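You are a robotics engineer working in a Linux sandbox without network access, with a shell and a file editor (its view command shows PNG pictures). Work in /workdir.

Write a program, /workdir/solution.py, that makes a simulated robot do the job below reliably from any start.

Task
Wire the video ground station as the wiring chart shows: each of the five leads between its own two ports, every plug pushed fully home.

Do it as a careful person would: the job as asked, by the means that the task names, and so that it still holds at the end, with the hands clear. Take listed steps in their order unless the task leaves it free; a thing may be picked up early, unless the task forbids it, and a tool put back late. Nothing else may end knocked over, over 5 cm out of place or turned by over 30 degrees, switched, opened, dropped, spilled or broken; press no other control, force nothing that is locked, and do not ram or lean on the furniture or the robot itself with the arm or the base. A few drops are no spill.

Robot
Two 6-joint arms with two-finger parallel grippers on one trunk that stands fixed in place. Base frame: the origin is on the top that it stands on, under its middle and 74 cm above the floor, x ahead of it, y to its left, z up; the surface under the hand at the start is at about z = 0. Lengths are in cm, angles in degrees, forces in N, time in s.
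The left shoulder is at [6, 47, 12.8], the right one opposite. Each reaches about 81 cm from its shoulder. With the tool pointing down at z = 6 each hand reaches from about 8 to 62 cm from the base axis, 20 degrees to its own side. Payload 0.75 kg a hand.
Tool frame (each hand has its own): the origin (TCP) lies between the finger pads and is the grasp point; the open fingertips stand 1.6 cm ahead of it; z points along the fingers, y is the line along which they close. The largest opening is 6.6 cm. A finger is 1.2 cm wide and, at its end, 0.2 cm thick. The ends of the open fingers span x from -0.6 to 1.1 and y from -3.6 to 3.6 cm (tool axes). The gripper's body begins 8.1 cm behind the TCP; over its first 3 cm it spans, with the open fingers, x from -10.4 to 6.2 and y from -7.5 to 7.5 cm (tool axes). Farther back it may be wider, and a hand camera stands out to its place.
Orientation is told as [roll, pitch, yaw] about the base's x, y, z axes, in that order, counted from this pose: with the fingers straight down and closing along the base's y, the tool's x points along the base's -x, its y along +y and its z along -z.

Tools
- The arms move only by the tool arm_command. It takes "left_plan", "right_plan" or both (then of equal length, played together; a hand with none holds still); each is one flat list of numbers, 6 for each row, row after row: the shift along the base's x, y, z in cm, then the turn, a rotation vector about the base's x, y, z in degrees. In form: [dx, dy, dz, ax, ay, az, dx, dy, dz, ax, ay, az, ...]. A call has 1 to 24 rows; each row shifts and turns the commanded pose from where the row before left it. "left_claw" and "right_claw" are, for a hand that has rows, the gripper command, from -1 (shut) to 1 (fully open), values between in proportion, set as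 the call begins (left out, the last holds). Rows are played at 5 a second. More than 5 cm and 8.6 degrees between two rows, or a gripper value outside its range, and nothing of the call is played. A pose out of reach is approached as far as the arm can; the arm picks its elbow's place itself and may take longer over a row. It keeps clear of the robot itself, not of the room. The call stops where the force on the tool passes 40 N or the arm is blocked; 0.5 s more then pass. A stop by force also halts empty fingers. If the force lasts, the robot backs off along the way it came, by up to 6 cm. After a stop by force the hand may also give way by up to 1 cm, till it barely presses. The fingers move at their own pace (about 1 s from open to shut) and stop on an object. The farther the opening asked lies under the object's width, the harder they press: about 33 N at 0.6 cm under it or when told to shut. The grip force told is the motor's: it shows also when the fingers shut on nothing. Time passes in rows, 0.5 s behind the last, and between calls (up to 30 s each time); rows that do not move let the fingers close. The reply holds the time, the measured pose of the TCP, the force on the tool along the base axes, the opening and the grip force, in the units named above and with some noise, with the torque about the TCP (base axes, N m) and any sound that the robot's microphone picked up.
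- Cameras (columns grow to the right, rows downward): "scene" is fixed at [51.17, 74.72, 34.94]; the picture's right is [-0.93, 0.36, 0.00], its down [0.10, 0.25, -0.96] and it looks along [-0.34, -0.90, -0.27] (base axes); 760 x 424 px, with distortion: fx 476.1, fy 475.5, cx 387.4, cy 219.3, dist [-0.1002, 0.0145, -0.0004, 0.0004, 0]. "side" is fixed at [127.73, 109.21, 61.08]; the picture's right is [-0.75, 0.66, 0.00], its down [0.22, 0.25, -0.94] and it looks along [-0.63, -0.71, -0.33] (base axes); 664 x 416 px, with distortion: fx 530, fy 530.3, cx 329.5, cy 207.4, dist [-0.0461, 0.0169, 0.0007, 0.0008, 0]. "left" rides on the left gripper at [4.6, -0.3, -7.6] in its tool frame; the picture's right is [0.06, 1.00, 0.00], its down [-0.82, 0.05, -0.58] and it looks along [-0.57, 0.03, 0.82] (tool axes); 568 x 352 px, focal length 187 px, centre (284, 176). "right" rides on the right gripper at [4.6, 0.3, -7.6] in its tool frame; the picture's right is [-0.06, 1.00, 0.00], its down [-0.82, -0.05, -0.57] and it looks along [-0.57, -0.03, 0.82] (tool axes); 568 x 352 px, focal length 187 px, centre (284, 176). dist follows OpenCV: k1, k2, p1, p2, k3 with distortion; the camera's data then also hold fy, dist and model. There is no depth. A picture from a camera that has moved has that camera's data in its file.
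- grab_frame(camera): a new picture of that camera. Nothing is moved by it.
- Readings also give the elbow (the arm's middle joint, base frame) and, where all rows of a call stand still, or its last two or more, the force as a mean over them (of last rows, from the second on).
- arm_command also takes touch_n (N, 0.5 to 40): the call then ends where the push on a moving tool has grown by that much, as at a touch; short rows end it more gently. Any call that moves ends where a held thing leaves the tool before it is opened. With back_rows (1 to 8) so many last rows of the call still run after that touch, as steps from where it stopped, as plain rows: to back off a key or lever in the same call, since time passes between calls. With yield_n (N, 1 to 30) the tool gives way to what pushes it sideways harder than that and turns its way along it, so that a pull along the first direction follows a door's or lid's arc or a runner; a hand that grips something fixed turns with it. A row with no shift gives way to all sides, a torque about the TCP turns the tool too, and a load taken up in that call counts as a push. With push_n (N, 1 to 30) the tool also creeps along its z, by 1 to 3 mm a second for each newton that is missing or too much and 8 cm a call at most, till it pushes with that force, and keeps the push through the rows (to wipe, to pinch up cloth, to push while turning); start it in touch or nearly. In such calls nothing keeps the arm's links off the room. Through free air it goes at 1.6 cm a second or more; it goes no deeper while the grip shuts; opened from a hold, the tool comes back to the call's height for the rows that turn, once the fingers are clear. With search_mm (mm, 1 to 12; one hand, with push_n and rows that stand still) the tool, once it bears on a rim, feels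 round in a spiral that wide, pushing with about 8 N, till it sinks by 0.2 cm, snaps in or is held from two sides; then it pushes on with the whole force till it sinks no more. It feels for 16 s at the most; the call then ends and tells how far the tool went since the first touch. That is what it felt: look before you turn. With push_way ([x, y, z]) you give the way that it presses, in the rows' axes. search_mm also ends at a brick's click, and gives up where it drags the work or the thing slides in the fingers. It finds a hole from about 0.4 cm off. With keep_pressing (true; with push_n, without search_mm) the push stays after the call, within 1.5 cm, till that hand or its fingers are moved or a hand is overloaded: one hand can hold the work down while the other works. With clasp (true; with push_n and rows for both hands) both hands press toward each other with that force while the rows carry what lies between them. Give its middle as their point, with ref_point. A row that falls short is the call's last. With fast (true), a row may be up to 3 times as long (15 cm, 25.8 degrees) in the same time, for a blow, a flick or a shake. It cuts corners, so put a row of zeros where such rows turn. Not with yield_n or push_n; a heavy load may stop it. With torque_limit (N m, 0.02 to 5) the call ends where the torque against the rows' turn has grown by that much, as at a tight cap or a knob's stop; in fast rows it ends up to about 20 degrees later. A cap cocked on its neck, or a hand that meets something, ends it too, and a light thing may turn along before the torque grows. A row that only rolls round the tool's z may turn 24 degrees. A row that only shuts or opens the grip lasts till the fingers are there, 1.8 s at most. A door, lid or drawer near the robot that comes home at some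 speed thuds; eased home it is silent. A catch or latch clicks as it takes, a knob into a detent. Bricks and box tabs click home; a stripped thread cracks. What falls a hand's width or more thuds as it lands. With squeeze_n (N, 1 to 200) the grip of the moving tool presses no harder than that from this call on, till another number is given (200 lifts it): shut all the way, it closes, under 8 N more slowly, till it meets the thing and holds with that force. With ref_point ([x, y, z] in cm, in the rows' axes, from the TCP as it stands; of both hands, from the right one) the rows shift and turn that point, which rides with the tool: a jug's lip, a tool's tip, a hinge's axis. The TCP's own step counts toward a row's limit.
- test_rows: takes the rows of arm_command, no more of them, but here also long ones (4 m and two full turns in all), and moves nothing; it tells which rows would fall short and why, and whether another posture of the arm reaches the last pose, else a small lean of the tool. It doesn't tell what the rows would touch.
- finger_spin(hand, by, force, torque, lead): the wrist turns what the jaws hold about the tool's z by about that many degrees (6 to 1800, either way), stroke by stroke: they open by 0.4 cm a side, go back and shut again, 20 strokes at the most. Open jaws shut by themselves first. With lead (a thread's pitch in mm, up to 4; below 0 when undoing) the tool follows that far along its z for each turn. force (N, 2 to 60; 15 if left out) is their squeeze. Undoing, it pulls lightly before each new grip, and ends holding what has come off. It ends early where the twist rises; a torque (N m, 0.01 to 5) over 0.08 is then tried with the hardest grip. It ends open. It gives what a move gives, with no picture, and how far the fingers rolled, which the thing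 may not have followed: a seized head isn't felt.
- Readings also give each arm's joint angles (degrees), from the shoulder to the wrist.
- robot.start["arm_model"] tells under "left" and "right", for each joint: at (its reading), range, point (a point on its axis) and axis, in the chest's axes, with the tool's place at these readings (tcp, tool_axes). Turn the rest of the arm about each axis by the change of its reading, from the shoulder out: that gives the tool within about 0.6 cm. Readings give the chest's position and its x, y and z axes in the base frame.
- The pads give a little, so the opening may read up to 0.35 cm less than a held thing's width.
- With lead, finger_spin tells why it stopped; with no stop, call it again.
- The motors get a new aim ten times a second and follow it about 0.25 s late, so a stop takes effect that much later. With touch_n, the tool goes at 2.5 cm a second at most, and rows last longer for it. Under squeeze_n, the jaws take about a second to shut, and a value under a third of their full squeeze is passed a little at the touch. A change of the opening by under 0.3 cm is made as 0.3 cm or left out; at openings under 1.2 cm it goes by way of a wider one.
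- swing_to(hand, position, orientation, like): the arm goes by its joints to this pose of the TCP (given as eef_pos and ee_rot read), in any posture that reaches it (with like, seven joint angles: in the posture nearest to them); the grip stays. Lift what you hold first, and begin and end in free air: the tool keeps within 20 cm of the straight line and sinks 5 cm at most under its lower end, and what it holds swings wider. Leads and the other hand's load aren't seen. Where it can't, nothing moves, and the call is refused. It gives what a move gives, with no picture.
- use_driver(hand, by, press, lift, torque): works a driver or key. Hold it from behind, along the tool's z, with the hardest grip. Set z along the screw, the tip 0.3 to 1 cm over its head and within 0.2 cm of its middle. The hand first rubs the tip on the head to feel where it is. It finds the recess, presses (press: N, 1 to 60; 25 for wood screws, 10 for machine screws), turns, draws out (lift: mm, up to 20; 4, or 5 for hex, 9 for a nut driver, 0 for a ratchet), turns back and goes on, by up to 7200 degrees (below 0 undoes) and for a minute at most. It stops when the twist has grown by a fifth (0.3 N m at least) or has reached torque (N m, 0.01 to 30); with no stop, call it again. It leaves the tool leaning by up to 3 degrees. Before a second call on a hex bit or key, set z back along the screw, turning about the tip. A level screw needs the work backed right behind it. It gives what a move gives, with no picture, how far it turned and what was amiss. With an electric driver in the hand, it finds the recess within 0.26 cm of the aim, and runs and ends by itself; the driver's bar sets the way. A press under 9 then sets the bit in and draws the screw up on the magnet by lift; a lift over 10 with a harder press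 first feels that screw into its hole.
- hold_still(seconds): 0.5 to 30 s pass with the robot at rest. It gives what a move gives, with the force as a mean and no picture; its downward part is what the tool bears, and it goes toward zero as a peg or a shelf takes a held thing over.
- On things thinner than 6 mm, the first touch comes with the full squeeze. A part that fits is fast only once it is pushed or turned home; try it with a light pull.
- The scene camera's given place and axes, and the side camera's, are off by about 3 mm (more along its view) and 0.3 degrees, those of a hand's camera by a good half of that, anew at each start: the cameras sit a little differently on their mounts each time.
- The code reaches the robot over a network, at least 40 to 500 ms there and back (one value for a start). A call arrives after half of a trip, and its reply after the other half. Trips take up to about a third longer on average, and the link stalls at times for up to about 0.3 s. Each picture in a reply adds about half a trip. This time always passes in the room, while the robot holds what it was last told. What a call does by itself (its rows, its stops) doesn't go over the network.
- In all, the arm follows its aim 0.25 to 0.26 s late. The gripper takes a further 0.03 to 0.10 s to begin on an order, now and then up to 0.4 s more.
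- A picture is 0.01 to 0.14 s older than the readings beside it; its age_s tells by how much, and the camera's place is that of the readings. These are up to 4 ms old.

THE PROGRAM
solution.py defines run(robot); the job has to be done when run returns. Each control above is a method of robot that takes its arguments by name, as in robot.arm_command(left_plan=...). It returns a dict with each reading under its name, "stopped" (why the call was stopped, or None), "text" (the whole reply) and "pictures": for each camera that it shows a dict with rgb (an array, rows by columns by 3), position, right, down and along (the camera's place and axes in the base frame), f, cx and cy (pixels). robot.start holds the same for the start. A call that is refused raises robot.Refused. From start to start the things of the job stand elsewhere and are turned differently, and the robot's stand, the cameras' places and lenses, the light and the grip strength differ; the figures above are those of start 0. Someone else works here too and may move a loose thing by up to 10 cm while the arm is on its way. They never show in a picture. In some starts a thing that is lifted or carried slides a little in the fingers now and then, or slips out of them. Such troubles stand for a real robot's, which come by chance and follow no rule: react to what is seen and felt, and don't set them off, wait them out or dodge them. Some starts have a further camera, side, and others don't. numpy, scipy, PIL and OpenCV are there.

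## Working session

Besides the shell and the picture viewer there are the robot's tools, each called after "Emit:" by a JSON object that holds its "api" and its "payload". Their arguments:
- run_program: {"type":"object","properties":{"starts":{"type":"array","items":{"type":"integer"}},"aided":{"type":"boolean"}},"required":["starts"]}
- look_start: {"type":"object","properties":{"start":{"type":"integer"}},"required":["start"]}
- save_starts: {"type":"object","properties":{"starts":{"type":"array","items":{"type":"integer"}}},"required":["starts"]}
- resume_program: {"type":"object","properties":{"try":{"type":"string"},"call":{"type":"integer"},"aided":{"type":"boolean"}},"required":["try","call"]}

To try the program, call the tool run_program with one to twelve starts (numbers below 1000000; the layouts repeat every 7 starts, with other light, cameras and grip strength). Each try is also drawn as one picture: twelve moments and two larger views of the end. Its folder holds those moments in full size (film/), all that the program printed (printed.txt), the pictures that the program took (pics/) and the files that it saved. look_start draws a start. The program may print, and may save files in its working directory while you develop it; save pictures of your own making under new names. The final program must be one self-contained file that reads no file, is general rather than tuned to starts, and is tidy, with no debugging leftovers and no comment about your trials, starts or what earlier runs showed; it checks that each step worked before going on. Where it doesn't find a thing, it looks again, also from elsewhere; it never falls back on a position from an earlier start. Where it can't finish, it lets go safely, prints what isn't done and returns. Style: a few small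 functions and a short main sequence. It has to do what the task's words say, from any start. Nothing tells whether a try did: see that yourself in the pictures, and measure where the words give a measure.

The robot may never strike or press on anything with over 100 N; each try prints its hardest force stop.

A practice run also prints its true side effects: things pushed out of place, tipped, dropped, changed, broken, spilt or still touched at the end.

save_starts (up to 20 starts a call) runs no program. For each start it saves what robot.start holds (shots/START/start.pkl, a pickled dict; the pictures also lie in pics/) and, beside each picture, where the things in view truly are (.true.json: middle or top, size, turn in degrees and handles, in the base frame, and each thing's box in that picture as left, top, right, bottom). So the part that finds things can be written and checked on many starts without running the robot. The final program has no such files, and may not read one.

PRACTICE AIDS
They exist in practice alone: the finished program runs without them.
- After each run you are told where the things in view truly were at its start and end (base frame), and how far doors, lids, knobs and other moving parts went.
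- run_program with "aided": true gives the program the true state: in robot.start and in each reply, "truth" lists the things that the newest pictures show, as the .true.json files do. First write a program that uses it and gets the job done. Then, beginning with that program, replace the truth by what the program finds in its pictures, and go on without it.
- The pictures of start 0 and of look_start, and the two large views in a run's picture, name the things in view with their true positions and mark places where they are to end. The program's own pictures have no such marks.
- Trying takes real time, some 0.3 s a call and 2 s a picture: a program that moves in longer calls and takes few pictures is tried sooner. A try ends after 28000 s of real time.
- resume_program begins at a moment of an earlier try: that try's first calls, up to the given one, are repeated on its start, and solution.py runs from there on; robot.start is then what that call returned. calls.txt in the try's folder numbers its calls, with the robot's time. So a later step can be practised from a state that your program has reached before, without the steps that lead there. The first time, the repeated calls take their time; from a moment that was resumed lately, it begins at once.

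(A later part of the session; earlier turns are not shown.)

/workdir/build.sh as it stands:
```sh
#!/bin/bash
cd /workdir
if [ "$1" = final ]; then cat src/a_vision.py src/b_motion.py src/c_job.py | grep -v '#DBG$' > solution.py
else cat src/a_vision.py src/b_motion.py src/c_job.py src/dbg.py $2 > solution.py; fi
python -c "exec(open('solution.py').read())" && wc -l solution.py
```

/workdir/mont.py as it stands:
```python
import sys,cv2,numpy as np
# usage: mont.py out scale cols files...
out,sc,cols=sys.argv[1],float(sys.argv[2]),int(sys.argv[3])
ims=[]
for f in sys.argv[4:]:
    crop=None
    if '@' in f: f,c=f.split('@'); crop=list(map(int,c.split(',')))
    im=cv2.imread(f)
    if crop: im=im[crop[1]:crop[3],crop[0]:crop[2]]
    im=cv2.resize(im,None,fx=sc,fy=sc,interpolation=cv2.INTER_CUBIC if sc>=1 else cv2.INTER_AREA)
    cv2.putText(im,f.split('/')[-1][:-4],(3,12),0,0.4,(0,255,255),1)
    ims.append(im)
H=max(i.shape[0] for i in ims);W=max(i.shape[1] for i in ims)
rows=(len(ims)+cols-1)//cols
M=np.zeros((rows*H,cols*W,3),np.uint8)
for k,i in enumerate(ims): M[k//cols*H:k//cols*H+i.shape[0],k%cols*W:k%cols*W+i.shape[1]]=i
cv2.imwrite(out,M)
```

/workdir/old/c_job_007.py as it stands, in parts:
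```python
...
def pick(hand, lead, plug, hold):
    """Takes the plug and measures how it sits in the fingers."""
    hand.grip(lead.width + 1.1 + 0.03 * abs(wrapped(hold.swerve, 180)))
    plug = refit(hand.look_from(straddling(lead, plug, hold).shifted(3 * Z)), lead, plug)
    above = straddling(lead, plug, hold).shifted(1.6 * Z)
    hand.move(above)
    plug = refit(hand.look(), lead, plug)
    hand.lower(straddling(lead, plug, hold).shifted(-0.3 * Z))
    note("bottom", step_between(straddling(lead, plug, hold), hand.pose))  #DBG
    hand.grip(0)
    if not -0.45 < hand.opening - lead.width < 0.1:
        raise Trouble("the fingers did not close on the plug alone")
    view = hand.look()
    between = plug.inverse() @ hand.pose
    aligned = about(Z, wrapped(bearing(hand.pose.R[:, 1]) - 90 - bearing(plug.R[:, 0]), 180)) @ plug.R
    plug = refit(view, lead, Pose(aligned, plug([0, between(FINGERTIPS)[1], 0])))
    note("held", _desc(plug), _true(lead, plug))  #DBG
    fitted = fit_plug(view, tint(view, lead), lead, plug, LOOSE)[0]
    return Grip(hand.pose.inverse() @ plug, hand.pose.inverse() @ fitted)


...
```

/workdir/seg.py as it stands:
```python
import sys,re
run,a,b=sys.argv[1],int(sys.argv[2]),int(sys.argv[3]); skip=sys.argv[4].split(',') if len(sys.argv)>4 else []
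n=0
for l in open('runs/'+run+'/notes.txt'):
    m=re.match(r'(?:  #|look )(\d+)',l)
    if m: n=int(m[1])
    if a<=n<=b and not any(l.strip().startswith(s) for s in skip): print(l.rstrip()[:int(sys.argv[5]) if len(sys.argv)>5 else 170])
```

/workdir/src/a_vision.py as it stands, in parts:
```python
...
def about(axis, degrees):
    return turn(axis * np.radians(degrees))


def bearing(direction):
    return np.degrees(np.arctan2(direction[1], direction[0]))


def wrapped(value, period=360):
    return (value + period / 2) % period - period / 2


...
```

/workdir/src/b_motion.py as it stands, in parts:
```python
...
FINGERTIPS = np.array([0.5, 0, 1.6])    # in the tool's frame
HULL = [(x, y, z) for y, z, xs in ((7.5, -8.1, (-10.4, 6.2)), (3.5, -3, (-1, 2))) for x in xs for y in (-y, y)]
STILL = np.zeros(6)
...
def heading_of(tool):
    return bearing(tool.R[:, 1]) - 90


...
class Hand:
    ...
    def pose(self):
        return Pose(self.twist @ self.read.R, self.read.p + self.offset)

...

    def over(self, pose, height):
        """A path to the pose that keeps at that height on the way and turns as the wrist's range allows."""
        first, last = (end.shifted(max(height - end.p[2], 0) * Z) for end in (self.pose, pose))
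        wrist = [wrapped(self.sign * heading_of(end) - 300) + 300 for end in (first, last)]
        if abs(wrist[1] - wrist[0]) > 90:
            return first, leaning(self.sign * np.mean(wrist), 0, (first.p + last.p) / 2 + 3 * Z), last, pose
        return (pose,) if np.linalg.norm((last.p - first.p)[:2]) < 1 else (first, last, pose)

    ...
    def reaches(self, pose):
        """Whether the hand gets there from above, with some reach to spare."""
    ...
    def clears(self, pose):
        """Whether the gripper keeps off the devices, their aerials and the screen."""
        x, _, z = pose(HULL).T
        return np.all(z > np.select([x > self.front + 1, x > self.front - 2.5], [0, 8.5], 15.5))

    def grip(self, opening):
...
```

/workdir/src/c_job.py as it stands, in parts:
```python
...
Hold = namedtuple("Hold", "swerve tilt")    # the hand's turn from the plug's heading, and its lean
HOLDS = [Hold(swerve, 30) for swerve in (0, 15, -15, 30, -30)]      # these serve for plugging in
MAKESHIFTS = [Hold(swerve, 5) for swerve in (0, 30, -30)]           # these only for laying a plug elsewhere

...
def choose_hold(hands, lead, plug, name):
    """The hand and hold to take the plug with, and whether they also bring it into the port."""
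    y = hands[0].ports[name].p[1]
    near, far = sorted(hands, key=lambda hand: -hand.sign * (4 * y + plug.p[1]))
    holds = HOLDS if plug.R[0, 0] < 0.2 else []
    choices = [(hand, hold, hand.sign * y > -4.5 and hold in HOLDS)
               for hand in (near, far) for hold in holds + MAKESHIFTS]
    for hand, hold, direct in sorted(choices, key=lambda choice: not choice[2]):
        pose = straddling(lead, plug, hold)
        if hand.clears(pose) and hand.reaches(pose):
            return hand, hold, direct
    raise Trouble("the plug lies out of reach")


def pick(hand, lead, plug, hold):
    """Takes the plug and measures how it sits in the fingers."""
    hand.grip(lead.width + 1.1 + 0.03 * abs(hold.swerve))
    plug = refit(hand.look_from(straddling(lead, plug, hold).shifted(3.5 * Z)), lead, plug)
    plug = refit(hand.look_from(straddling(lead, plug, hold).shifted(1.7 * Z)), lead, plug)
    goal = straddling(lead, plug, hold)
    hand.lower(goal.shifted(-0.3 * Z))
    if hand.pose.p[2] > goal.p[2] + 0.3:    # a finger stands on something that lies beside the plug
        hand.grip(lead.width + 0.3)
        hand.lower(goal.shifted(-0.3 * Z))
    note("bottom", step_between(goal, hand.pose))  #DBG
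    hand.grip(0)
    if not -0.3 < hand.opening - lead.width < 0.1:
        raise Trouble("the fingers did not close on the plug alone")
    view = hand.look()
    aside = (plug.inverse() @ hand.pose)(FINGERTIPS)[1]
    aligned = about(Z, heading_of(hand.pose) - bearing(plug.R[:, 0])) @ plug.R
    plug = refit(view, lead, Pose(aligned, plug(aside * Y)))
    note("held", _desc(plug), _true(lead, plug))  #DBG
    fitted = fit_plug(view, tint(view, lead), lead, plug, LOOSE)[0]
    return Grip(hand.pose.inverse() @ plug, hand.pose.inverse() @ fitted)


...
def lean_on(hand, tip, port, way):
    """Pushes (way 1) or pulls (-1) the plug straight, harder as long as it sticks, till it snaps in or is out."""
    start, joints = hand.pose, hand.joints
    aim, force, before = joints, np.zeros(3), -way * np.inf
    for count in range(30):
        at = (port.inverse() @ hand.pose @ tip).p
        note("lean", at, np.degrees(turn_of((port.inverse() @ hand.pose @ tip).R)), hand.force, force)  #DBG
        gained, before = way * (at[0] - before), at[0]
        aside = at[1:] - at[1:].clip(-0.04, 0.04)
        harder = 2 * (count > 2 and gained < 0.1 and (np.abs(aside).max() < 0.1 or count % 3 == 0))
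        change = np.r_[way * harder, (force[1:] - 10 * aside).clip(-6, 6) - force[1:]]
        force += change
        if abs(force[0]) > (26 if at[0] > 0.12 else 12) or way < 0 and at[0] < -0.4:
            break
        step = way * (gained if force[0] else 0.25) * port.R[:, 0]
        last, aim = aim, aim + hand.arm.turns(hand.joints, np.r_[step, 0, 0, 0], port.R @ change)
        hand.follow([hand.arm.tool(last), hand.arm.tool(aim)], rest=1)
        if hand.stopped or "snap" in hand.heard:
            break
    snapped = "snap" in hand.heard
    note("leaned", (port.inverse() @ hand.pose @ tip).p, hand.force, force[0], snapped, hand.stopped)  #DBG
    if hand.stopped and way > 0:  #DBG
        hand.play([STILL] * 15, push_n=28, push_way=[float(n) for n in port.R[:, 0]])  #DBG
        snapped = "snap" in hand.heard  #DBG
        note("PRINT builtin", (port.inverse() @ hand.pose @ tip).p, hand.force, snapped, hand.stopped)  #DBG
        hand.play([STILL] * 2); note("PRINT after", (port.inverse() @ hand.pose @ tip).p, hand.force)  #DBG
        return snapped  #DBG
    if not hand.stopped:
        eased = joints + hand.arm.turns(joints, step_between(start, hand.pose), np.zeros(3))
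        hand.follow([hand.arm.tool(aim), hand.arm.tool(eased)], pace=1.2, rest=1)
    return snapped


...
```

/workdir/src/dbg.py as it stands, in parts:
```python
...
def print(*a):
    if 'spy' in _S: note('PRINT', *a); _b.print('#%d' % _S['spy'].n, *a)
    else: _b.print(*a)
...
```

```bash
cd /workdir && python seg.py 009_start10 293 301 'look' 260 | cut -c1-260; echo; python seg.py 009_start8 256 330 'look,cand' 200 | cut -c1-200
```

```text
  #293 t=433 r 5x [ 3.89 -0.27 -0.14  1.05 -2.8  -4.12] p=[13.9, -12.1, 4.56] r=[-1.9, -28.9, -176.3] F=[3.8, 7.0, -3.5] o=1.99 w=-133.1
  #294 t=434 r 2x [0. 0. 0. 0. 0. 0.] p=[13.86, -12.22, 4.59] r=[-1.5, -29.0, -176.5] F=[1.2, 0.5, -3.3] o=3.2 w=-132.8
  #295 t=436 r 5x [0.5 0.  4.  0.  0.  0. ] p=[14.05, -12.26, 8.15] r=[-0.8, -29.3, -176.5] F=[0.4, 0.8, -3.4] o=3.2 w=-130.0
  #296 t=438 r 4x [ 1.13  0.1  -0.5   0.73 -5.45  1.44] p=[15.36, -12.11, 7.9] r=[-1.7, -24.0, -174.8] F=[2.0, 1.3, -1.9] o=3.2 w=-129.9
at_port recorder OUT 0.95 [0.   0.04 0.03] [ 13.56 -12.38   3.61] hd 180.1 pitch -0.2 TRUE d=[-0.08 -0.05  0.01] yaw 180.0 pitch 1
  #298 t=440 r 2x [0. 0. 0. 0. 0. 0.] p=[15.41, -12.08, 7.92] r=[-1.8, -23.8, -174.8] F=[2.6, 4.1, -2.2] o=6.59 w=-129.9
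  #299 t=443 r 10x [  5.94 -13.68   3.65  -0.54 -10.     0.1 ] p=[21.39, -25.37, 12.2] r=[-1.2, -13.7, -174.8] F=[4.0, 4.8, -0.3] o=6.59 w=-141.2
cand [ 15.7 -33.9   0.6] 221.16 [0.98, 0.84]
JOB blue monitor VIDEO [ 15.7 -33.9   0.6] hd 221.2 pitch -0.1 TRUE d=[-0.06 -0.03  0.  ] yaw 221.0 pitch 0
PRINT blue lead, monitor VIDEO: the plug lies out of reach
  #301 t=446 r 7x [-6.06  1.44 -4.41 -0.99 10.14 -0.06] p=[15.5, -24.17, 8.23] r=[-1.6, -23.1, -174.7] F=[1.8, 0.9, 2.6] o=6.59 w=-140.3

  #256 t=295 r 2x [-0.34 -0.02  0.01 -0.17  0.31  0.38] p=[14.33, -19.05, 4.05] r=[1.1, -25.6, -177.5] F=[22.1, 9.2, -6.0] o=1.14 w=-135.4 ['heard: snap']
leaned [ 0.98 -0.02  0.02] [22.1  9.2 -6. ] 18.00 True None
  #257 t=297 r 4x [ 2.87 -0.01 -0.03  1.05 -2.48 -3.78] p=[14.32, -19.09, 4.07] r=[1.0, -25.5, -177.3] F=[1.8, 3.6, -8.9] o=1.14 w=-135.5
  #258 t=298 r 2x [0. 0. 0. 0. 0. 0.] p=[14.24, -19.16, 4.13] r=[1.3, -25.7, -177.4] F=[0.7, 1.7, -2.6] o=2.44 w=-135.4
  #259 t=299 r 5x [0.5 0.  4.  0.  0.  0. ] p=[14.58, -19.23, 7.85] r=[1.6, -26.0, -177.3] F=[-0.3, 0.1, -3.8] o=2.44 w=-133.1
  #260 t=300 r 2x [ 0.87  0.41 -0.53  0.85 -4.67  1.2 ] p=[15.57, -18.87, 7.47] r=[0.8, -21.4, -176.1] F=[2.3, 0.3, -2.4] o=2.44 w=-132.2
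at_port monitor 12 V 0.93 [0.04 0.03 0.01] [ 14.05 -18.07   3.61] hd 179.2 pitch -0.8 TRUE d=[-0.04 -0.06  0.01] yaw 179.0 pitch 1
  #262 t=303 r 2x [0. 0. 0. 0. 0. 0.] p=[15.56, -18.85, 7.5] r=[0.8, -21.3, -176.1] F=[0.6, -1.0, -1.7] o=6.58 w=-132.1
  #263 t=305 r 8x [  6.11  -7.79   3.74   0.06 -10.18   0.08] p=[21.87, -26.15, 11.49] r=[0.6, -10.8, -175.5] F=[4.1, 4.0, -1.1] o=6.58 w=-139.6
JOB blue recorder OUT [ 19.66 -23.02   0.6 ] hd 232.8 pitch 0.0 TRUE d=[-0.01 -0.07 -0.  ] yaw 233.0 pitch 0
test right [ 19.82 -22.81   1.94] 232.81 right hand would fall short: row 2, 3, 4 (row 2: joint 6 at its end (1 is at the shoulder); short by 0.3 cm and 4.0 degrees; no clear posture reaches the last 
test right [ 19.74 -22.76   1.94] 247.81 every row is in reach
  #267 t=307 r 6x [-2.13  2.5  -4.91 -1.82  5.3  14.66] p=[19.77, -23.89, 6.99] r=[1.1, -16.1, -161.4] F=[0.4, 0.5, 2.1] o=6.58 w=-149.5
refit 0.99 [ 19.69 -23.02   0.64] hd 232.7 pitch 0.6 TRUE d=[ 0.03 -0.07  0.04] yaw 233.0 pitch 0
test right [ 19.83 -22.81   1.94] 232.84 right hand would fall short: row 1, 2 (row 1: joint 6 at its end (1 is at the shoulder); short by 0.5 cm and 4.0 degrees; no clear posture reaches the last pos
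test right [ 19.75 -22.76   1.94] 247.84 every row is in reach
HOLD right Hold(swerve=15, tilt=30) True
  #271 t=309 r 2x [0. 0. 0. 0. 0. 0.] p=[19.77, -23.92, 6.92] r=[1.1, -16.1, -161.4] F=[1.7, 1.6, 2.1] o=3.67 w=-149.5
  #272 t=314 r 24x [   0.      0.31    3.12  -27.37  -16.27 -173.75] p=[19.52, -23.84, 9.72] r=[-3.1, 2.1, 22.6] F=[1.7, 1.2, -0.3] o=3.67 w=38.5
  #273 t=319 r 20x [   0.      0.23   -5.11  -20.23  -28.31 -126.32] p=[19.67, -23.38, 5.07] r=[0.9, -26.9, -107.3] F=[0.1, 0.2, 2.2] o=3.67 w=172.7
refit 0.99 [ 19.67 -23.1    0.5 ] hd 232.5 pitch -2.5 TRUE d=[ 0.   -0.15 -0.1 ] yaw 233.0 pitch 0
  #275 t=320 r 2x [ 0.15  0.16 -1.78 -2.89 -0.66 -0.21] p=[19.68, -23.7, 3.03] r=[2.4, -30.1, -108.6] F=[-2.6, -4.3, 0.8] o=3.67 w=174.8
refit 0.93 [ 19.64 -23.21   0.43] hd 232.4 pitch -4.6 TRUE d=[-0.02 -0.26 -0.17] yaw 233.0 pitch 0
  #277 t=322 r 3x [ 0.12  0.3  -1.1   0.72 -0.52 -0.18] p=[19.76, -23.33, 2.01] r=[2.6, -29.6, -108.8] F=[-1.0, -3.6, 1.7] o=3.67 w=175.3
  #278 t=322 r 1x [ 0.02 -0.04 -0.13  0.    0.    0.  ] p=[19.81, -23.28, 1.83] r=[2.6, -29.6, -108.8] F=[-2.1, -2.9, 2.9] o=3.67 w=175.3
  #279 t=323 r 1x [-0.01 -0.06 -0.13  0.    0.    0.  ] p=[19.83, -23.24, 1.78] r=[2.6, -29.4, -108.8] F=[-1.4, -1.5, 2.1] o=3.67 w=175.3
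  #280 t=324 r 1x [-0.02 -0.08 -0.13  0.    0.    0.  ] p=[19.9, -23.13, 1.72] r=[2.7, -29.0, -108.8] F=[0.1, 1.2, 3.6] o=3.67 w=175.3
  #281 t=325 r 1x [-0.05 -0.14 -0.13  0.    0.    0.  ] p=[19.81, -23.24, 1.6] r=[2.6, -29.1, -108.7] F=[1.0, 1.8, 2.8] o=3.67 w=175.3
  #282 t=326 r 1x [ 0.    0.   -0.13  0.    0.    0.  ] p=[19.85, -23.24, 1.5] r=[2.7, -29.0, -108.7] F=[-0.4, 1.0, 4.2] o=3.67 w=175.3
  #283 t=326 r 1x [ 0.    0.   -0.13  0.    0.    0.  ] p=[19.85, -23.24, 1.5] r=[2.7, -29.0, -108.7] F=[1.6, 4.3, 13.3] o=3.67 w=175.3
  #284 t=327 r 1x [0.  0.  0.1 0.  0.  0. ] p=[19.85, -23.24, 1.5] r=[2.7, -29.0, -108.7] F=[1.6, 4.3, 13.6] o=3.67 w=175.3
bottom [ 0.05  0.16  0.07  0.19 -0.16  0.19]
  #285 t=328 r 2x [0. 0. 0. 0. 0. 0.] p=[19.87, -23.26, 1.5] r=[2.7, -28.8, -108.7] F=[0.4, 2.8, 11.3] o=1.98 w=175.2
refit 0.87 [ 19.54 -22.98   0.62] hd 246.3 pitch -0.5 TRUE d=[-0.04 -0.02  0.01] yaw 246.0 pitch 0
held [ 19.53 -22.99   0.6 ] hd 246.3 pitch -0.3 TRUE d=[-0.05 -0.03  0.  ] yaw 246.0 pitch 0
  #287 t=334 r 24x [ -0.82   6.     8.48  26.65  31.3  150.2 ] p=[18.92, -17.63, 9.44] r=[6.0, 1.3, 45.0] F=[-0.9, -1.7, 0.1] o=1.98 w=14.3
  #288 t=339 r 21x [ -0.74   5.4   -5.48  35.09  11.47 135.19] p=[18.51, -11.99, 4.3] r=[3.7, -28.3, -175.9] F=[0.4, 0.2, 3.1] o=1.95 w=-133.7
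find_tip [0.62 0.65 0.68 0.67 0.63] [-0.08  0.08  0.51] [ -0.09 -13.28   1.43] [ 18.39 -11.22   3.99] hd 180.5 pitch -2.8 TRUE d=[-0.06 -0.01  0.18] yaw 181.0 pitch -1
miss [ 3.   -0.06  1.01] [-2.44 16.1   1.76]
  #290 t=342 r 10x [ -3.22  -0.07  -0.28   2.44 -16.1   -1.76] p=[15.27, -12.07, 3.35] r=[2.7, -12.5, -176.7] F=[3.3, 5.6, -2.1] o=1.95 w=-120.1
miss [ 0.03 -0.08 -0.6 ] [-1.74  0.32  0.18]
  #291 t=344 r 9x [-0.03  0.01  0.55  1.74 -0.32 -0.18] p=[15.33, -12.08, 3.86] r=[1.5, -11.9, -176.4] F=[3.0, 4.7, -1.6] o=1.95 w=-120.4
miss [ 0.11 -0.06 -0.11] [-0.57 -0.29  0.13]
  #292 t=346 r 9x [-0.07  0.02  0.06  0.57  0.29 -0.13] p=[15.16, -12.15, 3.89] r=[1.0, -12.4, -176.4] F=[2.7, 5.8, -1.8] o=1.95 w=-120.8
miss [-0.07 -0.11 -0.06] [-0.09  0.21  0.  ]
  #293 t=349 r 9x [ 0.05  0.08  0.05  0.09 -0.21 -0.  ] p=[15.29, -11.99, 3.92] r=[0.6, -12.1, -176.7] F=[3.5, 6.0, -2.6] o=1.95 w=-120.6
miss [ 0.06  0.07 -0.04] [ 0.28 -0.09 -0.41]
  #294 t=351 r 9x [-0.04 -0.03  0.03 -0.28  0.09  0.41] p=[15.24, -11.98, 3.84] r=[0.7, -12.1, -176.3] F=[3.5, 5.5, -1.3] o=1.95 w=-120.8
miss [ 0.01  0.07 -0.12] [ 0.21 -0.1   0.01]
  #295 t=353 r 9x [-0.01 -0.04  0.08 -0.21  0.1  -0.01] p=[15.24, -11.92, 3.97] r=[0.9, -12.1, -176.4] F=[2.0, 6.3, -4.0] o=1.95 w=-120.5
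find_tip [0.76 0.77 0.81 0.67 0.77] [-0.11  0.08  0.5 ] [ -0.05 -12.56   1.32] [ 15.39 -11.35   3.33] hd 178.0 pitch 13.2 TRUE d=[-0.06 -0.04  0.14] yaw 179.0 pitch 15
miss [-0.06 -0.1  -0.29] [-0.27 -0.67 -0.7 ]
  #297 t=356 r 9x [0.06 0.09 0.2  0.27 0.67 0.7 ] p=[15.28, -11.98, 4.12] r=[0.6, -12.8, -175.6] F=[2.5, 6.0, -2.7] o=1.95 w=-122.0
miss [-0.04 -0.18 -0.11] [0.09 0.02 0.02]
  #298 t=358 r 9x [ 0.02  0.13  0.08 -0.09 -0.02 -0.02] p=[15.25, -11.88, 4.13] r=[0.7, -12.8, -175.7] F=[2.9, 6.2, -2.7] o=1.95 w=-121.9
miss [-0.07 -0.08 -0.1 ] [-0.02  0.02 -0.05]
  #299 t=361 r 9x [ 0.05  0.06  0.07  0.02 -0.02  0.05] p=[15.32, -11.73, 4.12] r=[0.7, -12.9, -175.5] F=[2.5, 5.7, -3.3] o=1.95 w=-122.0
miss [ 0.    0.06 -0.1 ] [-0.    0.12  0.15]
  #300 t=363 r 9x [-0.   -0.05  0.08  0.   -0.12 -0.15] p=[15.32, -11.86, 4.19] r=[0.7, -12.9, -175.6] F=[2.5, 6.5, -2.2] o=1.95 w=-121.9
miss [ 0.   -0.07 -0.03] [-0.01  0.12  0.05]
lean [-0.5   0.07 -0.03] [ 0.01 -0.12  0.05] [ 2.5  6.5 -2.2] [0. 0. 0.]
  #301 t=364 r 2x [-0.26  0.03  0.01  0.06 -0.01  0.  ] p=[15.15, -11.82, 4.24] r=[0.8, -12.8, -175.6] F=[3.0, 5.4, -2.4] o=1.95 w=-121.7
lean [-0.33  0.03  0.01] [ 0.11 -0.02  0.08] [ 3.   5.4 -2.4] [ 0.   -0.26  0.  ]
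  #302 t=365 r 2x [-0.25 -0.   -0.   -0.    0.   -0.  ] p=[14.89, -11.88, 4.29] r=[0.8, -12.8, -175.6] F=[2.6, 6.9, -2.2] o=1.95 w=-121.3
lean [-0.07  0.09  0.06] [ 0.11 -0.02  0.08] [ 2.6  6.9 -2.2] [ 0.   -0.26  0.  ]
  #303 t=366 r 2x [-0.26  0.05  0.    0.09 -0.02  0.01] p=[14.72, -11.84, 4.31] r=[0.9, -12.8, -175.7] F=[4.2, 5.1, -0.9] o=1.95 w=-121.0
lean [0.1  0.05 0.08] [ 0.21 -0.02  0.01] [ 4.2  5.1 -0.9] [ 0.   -0.76 -0.22]
  #304 t=367 r 2x [-0.25 -0.01 -0.03 -0.03  0.    0.  ] p=[14.72, -11.85, 4.32] r=[0.9, -12.8, -176.0] F=[5.3, 6.2, -1.8] o=1.95 w=-120.7
lean [0.1  0.05 0.09] [ 0.23 -0.02 -0.29] [ 5.3  6.2 -1.8] [ 0.   -0.85 -0.63]
  #305 t=368 r 2x [-0.45  0.02 -0.04 -0.16  0.28  0.45] p=[14.72, -11.86, 4.33] r=[0.7, -12.6, -176.4] F=[6.3, 3.3, -3.2] o=1.95 w=-120.3
lean [0.09 0.04 0.09] [ 0.07  0.18 -0.75] [ 6.3  3.3 -3.2] [ 2.   -0.93 -1.15]
  #306 t=369 r 2x [-0.44  0.01 -0.05 -0.18  0.28  0.45] p=[14.72, -11.86, 4.33] r=[0.7, -12.6, -176.4] F=[9.0, 5.8, -0.9] o=1.95 w=-120.3
lean [0.09 0.04 0.09] [ 0.07  0.18 -0.75] [ 9.   5.8 -0.9] [ 4.   -0.93 -1.7 ]
  #307 t=370 r 2x [-0.45  0.   -0.05 -0.19  0.28  0.45] p=[14.72, -11.86, 4.33] r=[0.7, -12.5, -176.3] F=[10.8, 6.0, -2.0] o=1.95 w=-120.3
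lean [0.09 0.04 0.09] [ 0.06  0.28 -0.65] [10.8  6.  -2. ] [ 6.   -0.93 -2.24]
  #308 t=371 r 2x [-0.44 -0.   -0.04 -0.18  0.28  0.45] p=[14.72, -11.86, 4.33] r=[0.7, -12.5, -176.2] F=[12.7, 6.6, -0.6] o=1.95 w=-120.4
lean [0.09 0.04 0.09] [ 0.05  0.28 -0.55] [12.7  6.6 -0.6] [ 8.   -0.93 -2.74]
  #309 t=372 r 2x [-0.45 -0.   -0.04 -0.18  0.28  0.45] p=[14.72, -11.86, 4.33] r=[0.5, -12.5, -175.9] F=[12.4, 2.9, -2.7] o=1.95 w=-120.7
lean [0.09 0.05 0.09] [-0.16  0.28 -0.31] [12.4  2.9 -2.7] [10.   -0.97 -3.25]
  #310 t=373 r 2x [-0.45 -0.   -0.04 -0.17  0.27  0.45] p=[14.72, -11.86, 4.34] r=[0.6, -12.5, -176.0] F=[14.6, 5.3, -4.8] o=1.95 w=-120.6
lean [0.09 0.05 0.1 ] [-0.06  0.28 -0.38] [14.6  5.3 -4.8] [12.   -1.06 -3.76]
leaned [0.09 0.05 0.1 ] [14.6  5.3 -4.8] 14.00 False None
  #311 t=374 r 4x [ 3.1  -0.1   0.43  1.01 -2.05 -3.17] p=[14.72, -11.98, 4.35] r=[0.8, -12.4, -176.4] F=[1.2, 2.8, -2.4] o=1.95 w=-120.1
find_tip [0.78 0.75 0.83 0.7  0.76] [-0.12  0.08  0.49] [ -0.09 -11.67   1.43] [ 14.86 -11.4    3.73] hd 178.1 pitch 12.9 TRUE d=[-0.09  0.01  0.15] yaw 179.0 pitch 15
depth [0.06 0.16 0.12]
lean [0.06 0.16 0.12] [ 0.21  1.21 -0.53] [ 1.2  2.8 -2.4] [0. 0. 0.]
  #313 t=375 r 2x [ 0.22  0.1  -0.01  0.19 -0.04  0.02] p=[14.73, -11.99, 4.37] r=[0.8, -12.4, -176.1] F=[0.9, -0.5, -2.2] o=1.95 w=-120.4
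lean [0.06 0.18 0.14] [ 0.18  1.22 -0.23] [ 0.9 -0.5 -2.2] [ 0.   -1.23 -0.81]
  #314 t=376 r 2x [ 0.22  0.12 -0.02  0.22 -0.05  0.02] p=[14.81, -11.95, 4.41] r=[0.7, -12.4, -176.1] F=[-0.3, -2.6, -1.4] o=1.95 w=-120.4
lean [-0.02  0.14  0.18] [ 0.09  1.22 -0.26] [-0.3 -2.6 -1.4] [ 0.   -2.66 -1.82]
  #315 t=377 r 2x [ 0.22  0.05 -0.06  0.07 -0.02  0.02] p=[15.08, -11.87, 4.53] r=[0.4, -12.2, -176.1] F=[-1.0, -4.2, -0.5] o=1.95 w=-120.8
lean [-0.3   0.05  0.29] [-0.2   1.42 -0.35] [-1.  -4.2 -0.5] [ 0.   -3.67 -3.24]
  #316 t=378 r 2x [ 0.23 -0.09 -0.18 -0.27  0.05  0.03] p=[15.3, -11.92, 4.53] r=[0.3, -12.2, -176.0] F=[-1.8, -2.5, 0.6] o=1.95 w=-121.2
lean [-0.52  0.1   0.29] [-0.3   1.42 -0.28] [-1.8 -2.5  0.6] [ 0.   -3.78 -5.78]
leaned [-0.52  0.1   0.29] [-1.8 -2.5  0.6] 0.00 False None
  #317 t=379 r 2x [-0.31 -0.13  0.46  0.29 -0.14  0.16] p=[15.27, -11.93, 4.54] r=[0.3, -12.2, -175.9] F=[2.1, 4.6, -2.5] o=1.95 w=-121.2
find_tip [0.76 0.76 0.78 0.66 0.76] [-0.07  0.08  0.16] [-0.01 -5.49  1.5 ] [ 15.41 -11.31   3.91] hd 178.3 pitch 13.0 TRUE d=[-0.14 -0.01  0.13] yaw 179.0 pitch 15
miss [ 0.   -0.09 -0.04] [ 0.19 -7.56 -0.13]
  #319 t=382 r 10x [ 0.2   0.08 -0.28 -0.19  7.56  0.13] p=[15.58, -11.74, 4.18] r=[-0.2, -19.7, -175.8] F=[2.5, 6.1, -2.4] o=1.95 w=-127.9
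miss [ 0.12  0.11 -0.1 ] [ 0.71 -0.06 -0.21]
  #320 t=384 r 9x [-0.08 -0.05  0.07 -0.71  0.06  0.21] p=[15.41, -11.8, 4.22] r=[0.7, -20.0, -175.8] F=[3.8, 5.6, -2.7] o=1.95 w=-127.5
miss [-0.06  0.02 -0.05] [-0.11  0.24  0.16]
find_tip [0.75 0.74 0.79 0.77 0.74] [-0.05  0.08  0.19] [-0.05 -6.21  1.43] [ 15.42 -11.06   3.76] hd 178.8 pitch 5.3 TRUE d=[-0.12 -0.05  0.16] yaw 180.0 pitch 7
miss [-0.02  0.15  0.13] [0.05 0.87 0.27]
  #322 t=387 r 9x [-0.   -0.12 -0.05 -0.05 -0.87 -0.27] p=[15.5, -11.92, 4.28] r=[0.8, -19.2, -176.2] F=[3.3, 6.1, -1.8] o=1.95 w=-126.7
miss [0.09 0.04 0.15] [-0.08  0.08 -0.1 ]
  #323 t=389 r 9x [-0.06 -0.03 -0.11  0.08 -0.08  0.1 ] p=[15.49, -11.98, 4.24] r=[0.7, -19.1, -176.1] F=[3.0, 6.2, -1.9] o=1.95 w=-126.8
miss [ 0.08 -0.02  0.11] [ 0.02 -0.02 -0.04]
  #324 t=392 r 9x [-0.05  0.01 -0.08 -0.02  0.02  0.04] p=[15.35, -12.09, 4.14] r=[0.8, -19.1, -176.1] F=[3.9, 7.1, -1.5] o=1.95 w=-126.7
miss [-0.06 -0.13  0.01] [-0.07 -0.02  0.  ]
  #325 t=394 r 9x [ 0.04  0.09 -0.01  0.07  0.02 -0.  ] p=[15.47, -11.9, 4.14] r=[0.7, -19.0, -176.2] F=[3.7, 6.2, -2.2] o=1.95 w=-126.7
miss [0.06 0.07 0.01] [ 0.01 -0.12 -0.14]
lean [-0.56 -0.07  0.01] [-0.01  0.12 -0.14] [ 3.7  6.2 -2.2] [0. 0. 0.]
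  #326 t=395 r 2x [-0.24 -0.03 -0.01 -0.06  0.01  0.  ] p=[15.21, -11.92, 4.17] r=[0.8, -19.1, -176.1] F=[3.2, 5.6, -1.5] o=1.95 w=-126.4
lean [-0.3  -0.04  0.04] [0.07 0.02 0.  ] [ 3.2  5.6 -1.5] [0.   0.27 0.  ]
  #327 t=396 r 2x [-0.25 -0.   -0.   -0.    0.   -0.  ] p=[14.89, -11.9, 4.2] r=[0.8, -19.1, -175.8] F=[3.7, 5.9, -1.9] o=1.95 w=-126.3
lean [ 0.02 -0.05  0.07] [0.05 0.03 0.3 ] [ 3.7  5.9 -1.9] [ 0.    0.27 -0.  ]
  #328 t=397 r 2x [-0.25 -0.02 -0.02 -0.05  0.01  0.  ] p=[14.87, -11.94, 4.2] r=[0.8, -19.0, -176.0] F=[4.9, 6.4, -1.3] o=1.95 w=-126.1
lean [ 0.04 -0.02  0.07] [0.06 0.12 0.1 ] [ 4.9  6.4 -1.3] [ 0.    0.34 -0.31]
  #329 t=398 r 2x [-0.47  0.03 -0.02 -0.15  0.3   0.47] p=[14.88, -11.97, 4.22] r=[0.7, -18.8, -176.3] F=[6.0, 2.9, -2.8] o=1.95 w=-125.8
lean [ 0.02 -0.    0.08] [-0.01  0.32 -0.24] [ 6.   2.9 -2.8] [ 2.    0.34 -0.57]
  #330 t=399 r 2x [-0.43  0.02 -0.03 -0.17  0.29  0.47] p=[14.88, -11.97, 4.23] r=[0.7, -18.8, -176.3] F=[7.6, 6.5, -3.5] o=1.95 w=-125.8
lean [ 0.02 -0.    0.09] [-0.01  0.32 -0.24] [ 7.6  6.5 -3.5] [ 4.    0.34 -0.95]
PRINT call cap
```

```bash
cd /workdir && ls shots/7 shots/7/pics; python -c "
import json
for t in json.load(open('shots/7/pics/000_side.true.json')) if isinstance(json.load(open('shots/7/pics/000_side.true.json')),list) else json.load(open('shots/7/pics/000_side.true.json')).items(): print(t)
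" | cut -c1-260 | head -30; ls runs/009_start10/pics | head -30; cat pic.py
```

```text
shots/7:
pics
start.pkl

shots/7/pics:
000_left.json
000_left.png
000_left.true.json
000_right.json
000_right.png
000_right.true.json
000_scene.json
000_scene.png
000_scene.true.json
000_side.json
000_side.png
000_side.true.json
('time_s', 0.0)
('things', [{'name': 'blue lead', 'centre': [30.3, -34.7, 0.3], 'corners': [[21.2, -34.9, 0.6], [35.2, -39.1, 0.2], [36.7, -33.9, 0.2], [23.2, -29.0, 0.6]], 'top_z': 0.6, 'box': [243, 228, 290, 240]}, {'name': 'blue plug', 'centre': [19.2, -34.2, 0.6], 'size':
000_left.json
000_left.png
000_right.json
000_right.png
000_scene.json
000_scene.png
000_side.json
000_side.png
005_left.json
005_left.png
008_left.json
008_left.png
010_left.json
010_left.png
013_left.json
013_left.png
015_left.json
015_left.png
018_left.json
018_left.png
022_right.json
022_right.png
025_right.json
025_right.png
027_right.json
027_right.png
030_right.json
030_right.png
032_right.json
032_right.png
import pickle,glob,sys,re
def picmap(run):
    L=pickle.load(open(run+'/log.pkl','rb'))
    fs=[f for f in sorted(glob.glob(run+'/pics/*.png'),key=lambda f:int(f.split('/')[-1].split('_')[0])) if not f.split('/')[-1].startswith('000')]
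    ns=[i+1 for i,l in enumerate(L) if l[0]=='grab_frame']
    return dict(zip(ns,fs))
if __name__=='__main__':
    # pic.py run scale cols crop|- n...
    import subprocess,os
    run,sc,cols,crop=sys.argv[1:5]; m=picmap('runs/'+run)
    if os.path.exists('v/a.png'): os.remove('v/a.png')
    subprocess.run(['python','mont.py','v/a.png',sc,cols]+[m[int(n)]+('' if crop=='-' else '@'+crop) for n in sys.argv[5:]])
```

View /workdir/runs/009_start10/film.png

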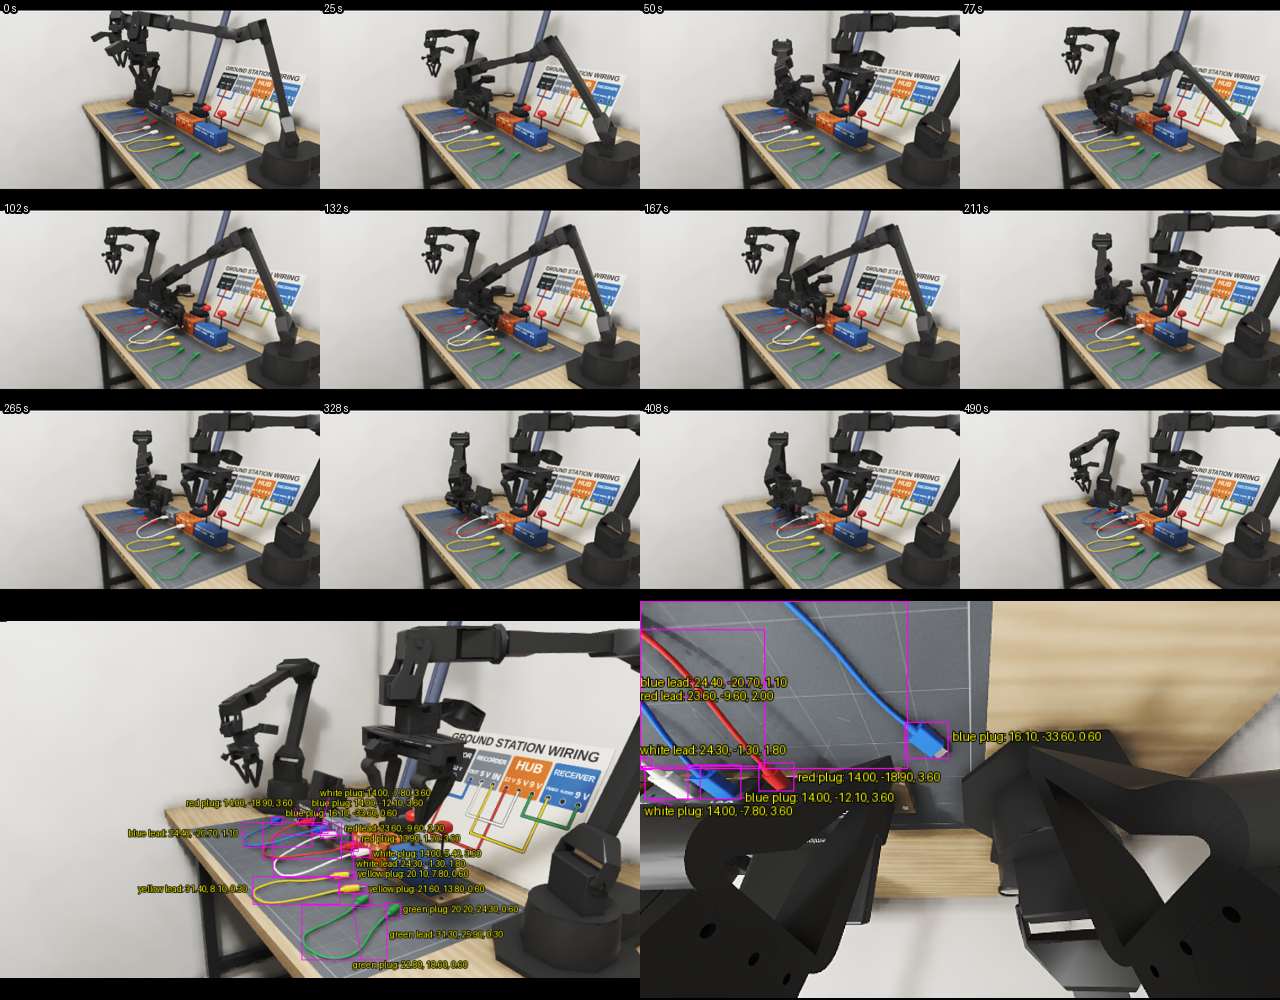

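```bash
cd /workdir && cat > t20.py <<'E'
import json,numpy as np,cv2
out=[]
for s,cam in ((7,'scene'),(10,'scene'),(7,'side')):
    d=json.load(open(f'shots/{s}/pics/000_{cam}.json')); im=cv2.imread(f'shots/{s}/pics/000_{cam}.png'); k=3
    im=cv2.resize(im,None,fx=k,fy=k,interpolation=cv2.INTER_CUBIC)
    R=np.array([d['right'],d['down'],d['along']]); p=np.array(d['position'])
    K=np.array([[d['f'],0,d['cx']],[0,d.get('fy',d['f']),d['cy']],[0,0,1]])
    def px(P): 
        q=(np.array(P,float)-p)@R.T
        return cv2.projectPoints(q.reshape(-1,1,3),np.zeros(3),np.zeros(3),K,np.array(d.get('dist',[0]*5),float))[0][:,0]*k
    def box(x0,x1,y0,y1,z0,z1,c):
        V=np.array([(x,y,z) for x in (x0,x1) for y in (y0,y1) for z in (z0,z1)]); U=px(V)
        for i in range(8):
            for j in range(i):
                if (V[i]!=V[j]).sum()==1: cv2.line(im,tuple(U[i].astype(int)),tuple(U[j].astype(int)),c,1,cv2.LINE_AA)
    box(4,12.48,-28,27,0,7,(0,255,0)); box(4,10,-28,-14,7,14,(0,255,255)); box(4,10,12,27,7,14,(0,255,255))
    U=px([(4,-30,15),(13,-30,0),(4,30,15),(13,30,0),(4,30,0),(13,-30,15)]); a=U.min(0).astype(int)-30; b=U.max(0).astype(int)+30
    c=im[max(a[1],0):b[1],max(a[0],0):b[0]]; out.append(cv2.resize(c,None,fx=600/c.shape[0],fy=600/c.shape[0]))
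cv2.imwrite('v/a.png',np.hstack(out))
E
python t20.py
```

```text
(no output)
```

View /workdir/v/a.png

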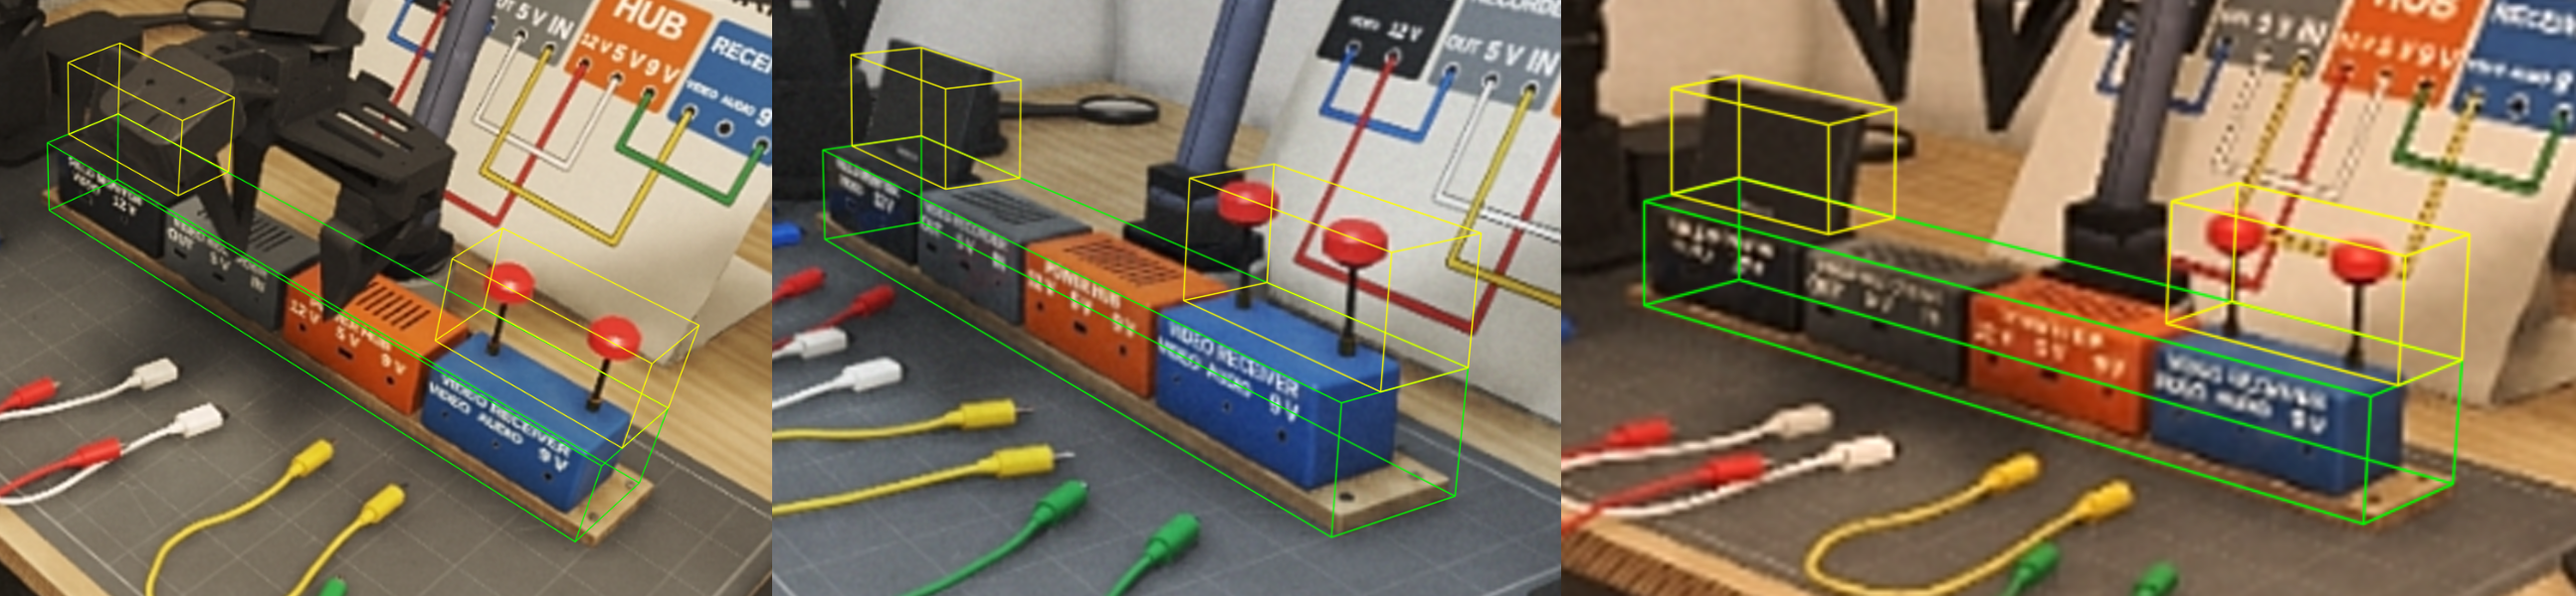

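```bash
cd /workdir && python pic.py 009_start8 2 2 140,0,430,200 276 286 289 296 312 318
```

```text
(no output)
```

View /workdir/v/a.png

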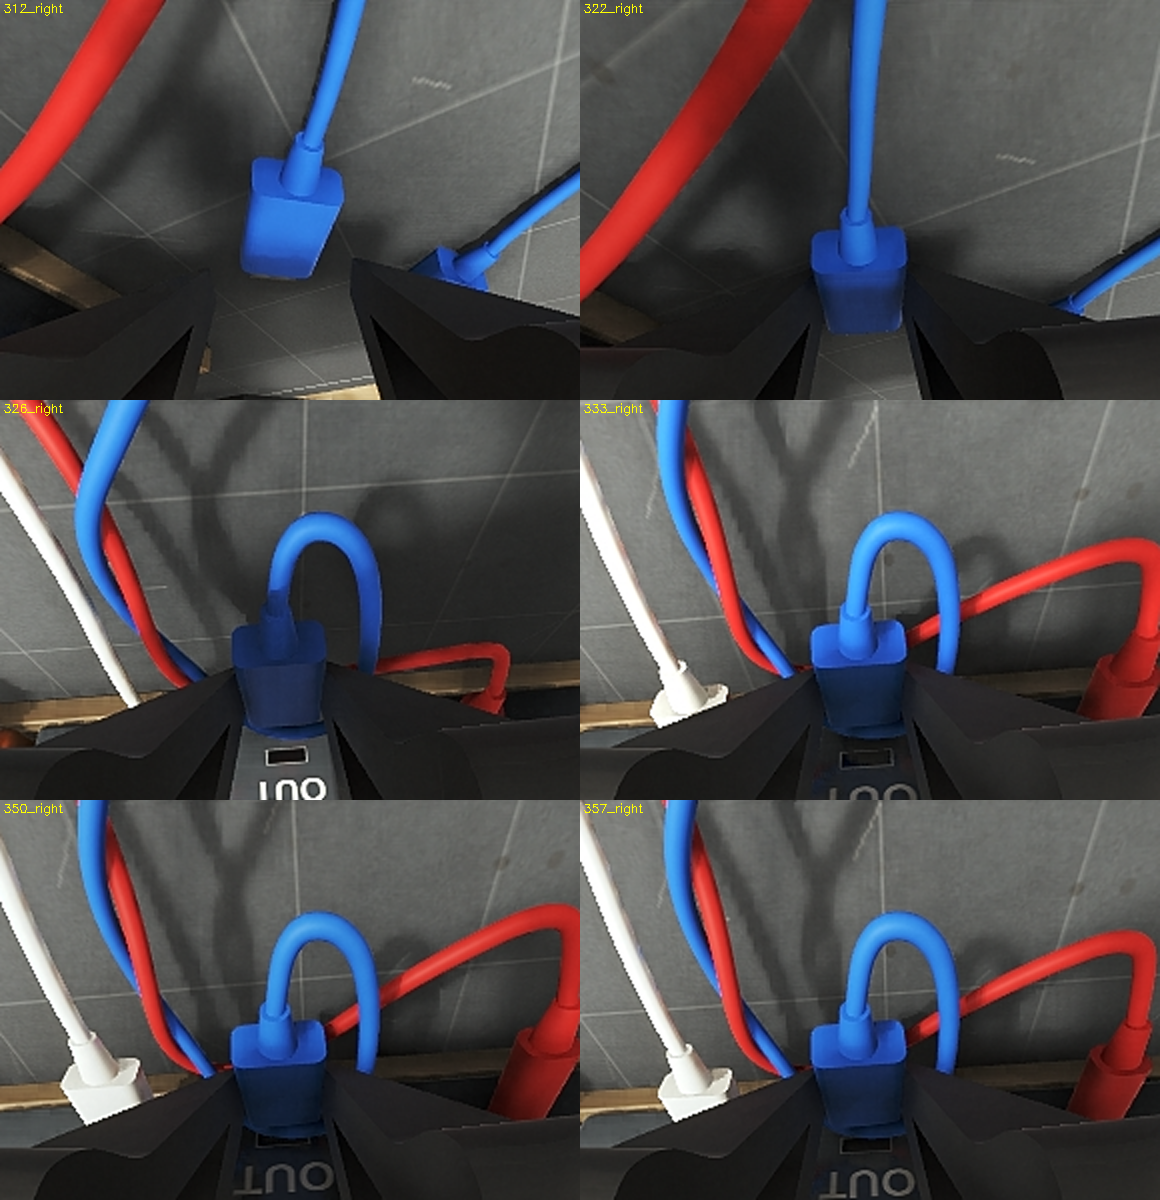

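```bash
cd /workdir && python - <<'E'
p='src/b_motion.py'; s=open(p).read()
s=s.replace("HULL = [(x, y, z) for y, z, xs in ((7.5, -8.1, (-10.4, 6.2)), (3.5, -3, (-1, 2))) for x in xs for y in (-y, y)]",
"HULL = [(x, y, z) for z, half, span in ((-8.1, 7.5, (-10.4, 6.2)), (-3, 3.5, (-1, 2)))\n        for x in np.linspace(*span, 5) for y in np.linspace(-half, half, 5)]")
s=s.replace('''        x, _, z = pose(HULL).T
        return np.all(z > np.select([x > self.front + 1, x > self.front - 2.5], [0, 8.5], 15.5))
''','''        x, y, z = np.transpose(pose(HULL) - [self.front, np.mean([port.p[1] for port in self.ports.values()]), 0])
        return np.all(z > np.select([(x > 1) | (abs(y) > 28.5), (x > -2.5) | (abs(y) < 10)], [0, 8.5], 15.5))
''')
s=s.replace('''    def over(self, pose, height):''','''    def wrist(self, heading):
        """The heading, counted so that it has no jump within the wrist's range."""
        return wrapped(self.sign * heading - 300) + 300

    def over(self, pose, height):''')
s=s.replace("        wrist = [wrapped(self.sign * heading_of(end) - 300) + 300 for end in (first, last)]\n","        wrist = [self.wrist(heading_of(end)) for end in (first, last)]\n")
open(p,'w').write(s)
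p='src/c_job.py'; s=open(p).read()
s=s.replace('''MAKESHIFTS = [Hold(swerve, 5) for swerve in (0, 30, -30)]           # these only for laying a plug elsewhere''',
'''MAKESHIFTS = [Hold(swerve, 5) for swerve in (0, 180, 30, -30, 150, 210)]    # these only for laying it elsewhere''')
s=s.replace('''        if hand.clears(pose) and hand.reaches(pose):
''','''        twist = hand.wrist(heading_of(pose)) - hand.wrist(180 if hold.swerve < 90 else 0)   # what the cord would get
        if abs(twist) < 185 and hand.clears(pose) and hand.reaches(pose):
''')
s=s.replace("0.03 * abs(hold.swerve))","0.03 * abs(wrapped(hold.swerve, 180)))")
s=s.replace("aligned = about(Z, heading_of(hand.pose) - bearing(plug.R[:, 0])) @ plug.R","aligned = about(Z, wrapped(heading_of(hand.pose) - bearing(plug.R[:, 0]), 180)) @ plug.R")
s=s.replace('''        harder = 2 * (count > 2 and gained < 0.1 and (np.abs(aside).max() < 0.1 or count % 3 == 0))
''','''        stuck = count > 2 and gained < 0.1 and (np.abs(aside).max() < 0.1 or count % 3 == 0)
        harder = stuck * (2 if force[0] < 18 else 10)
''')
s=s.replace("(26 if at[0] > 0.12 else 12)","(28 if at[0] > 0.12 else 12)")
a=s.index("    if hand.stopped and way > 0:  #DBG"); b=s.index("    if not hand.stopped:\n        eased")
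s=s[:a]+s[b:]
open(p,'w').write(s)
p='src/dbg.py'; s=open(p).read()
s=s.replace("{}, 330","{}, 850")
open(p,'w').write(s)
E
./build.sh
```

```text
920 solution.py
```

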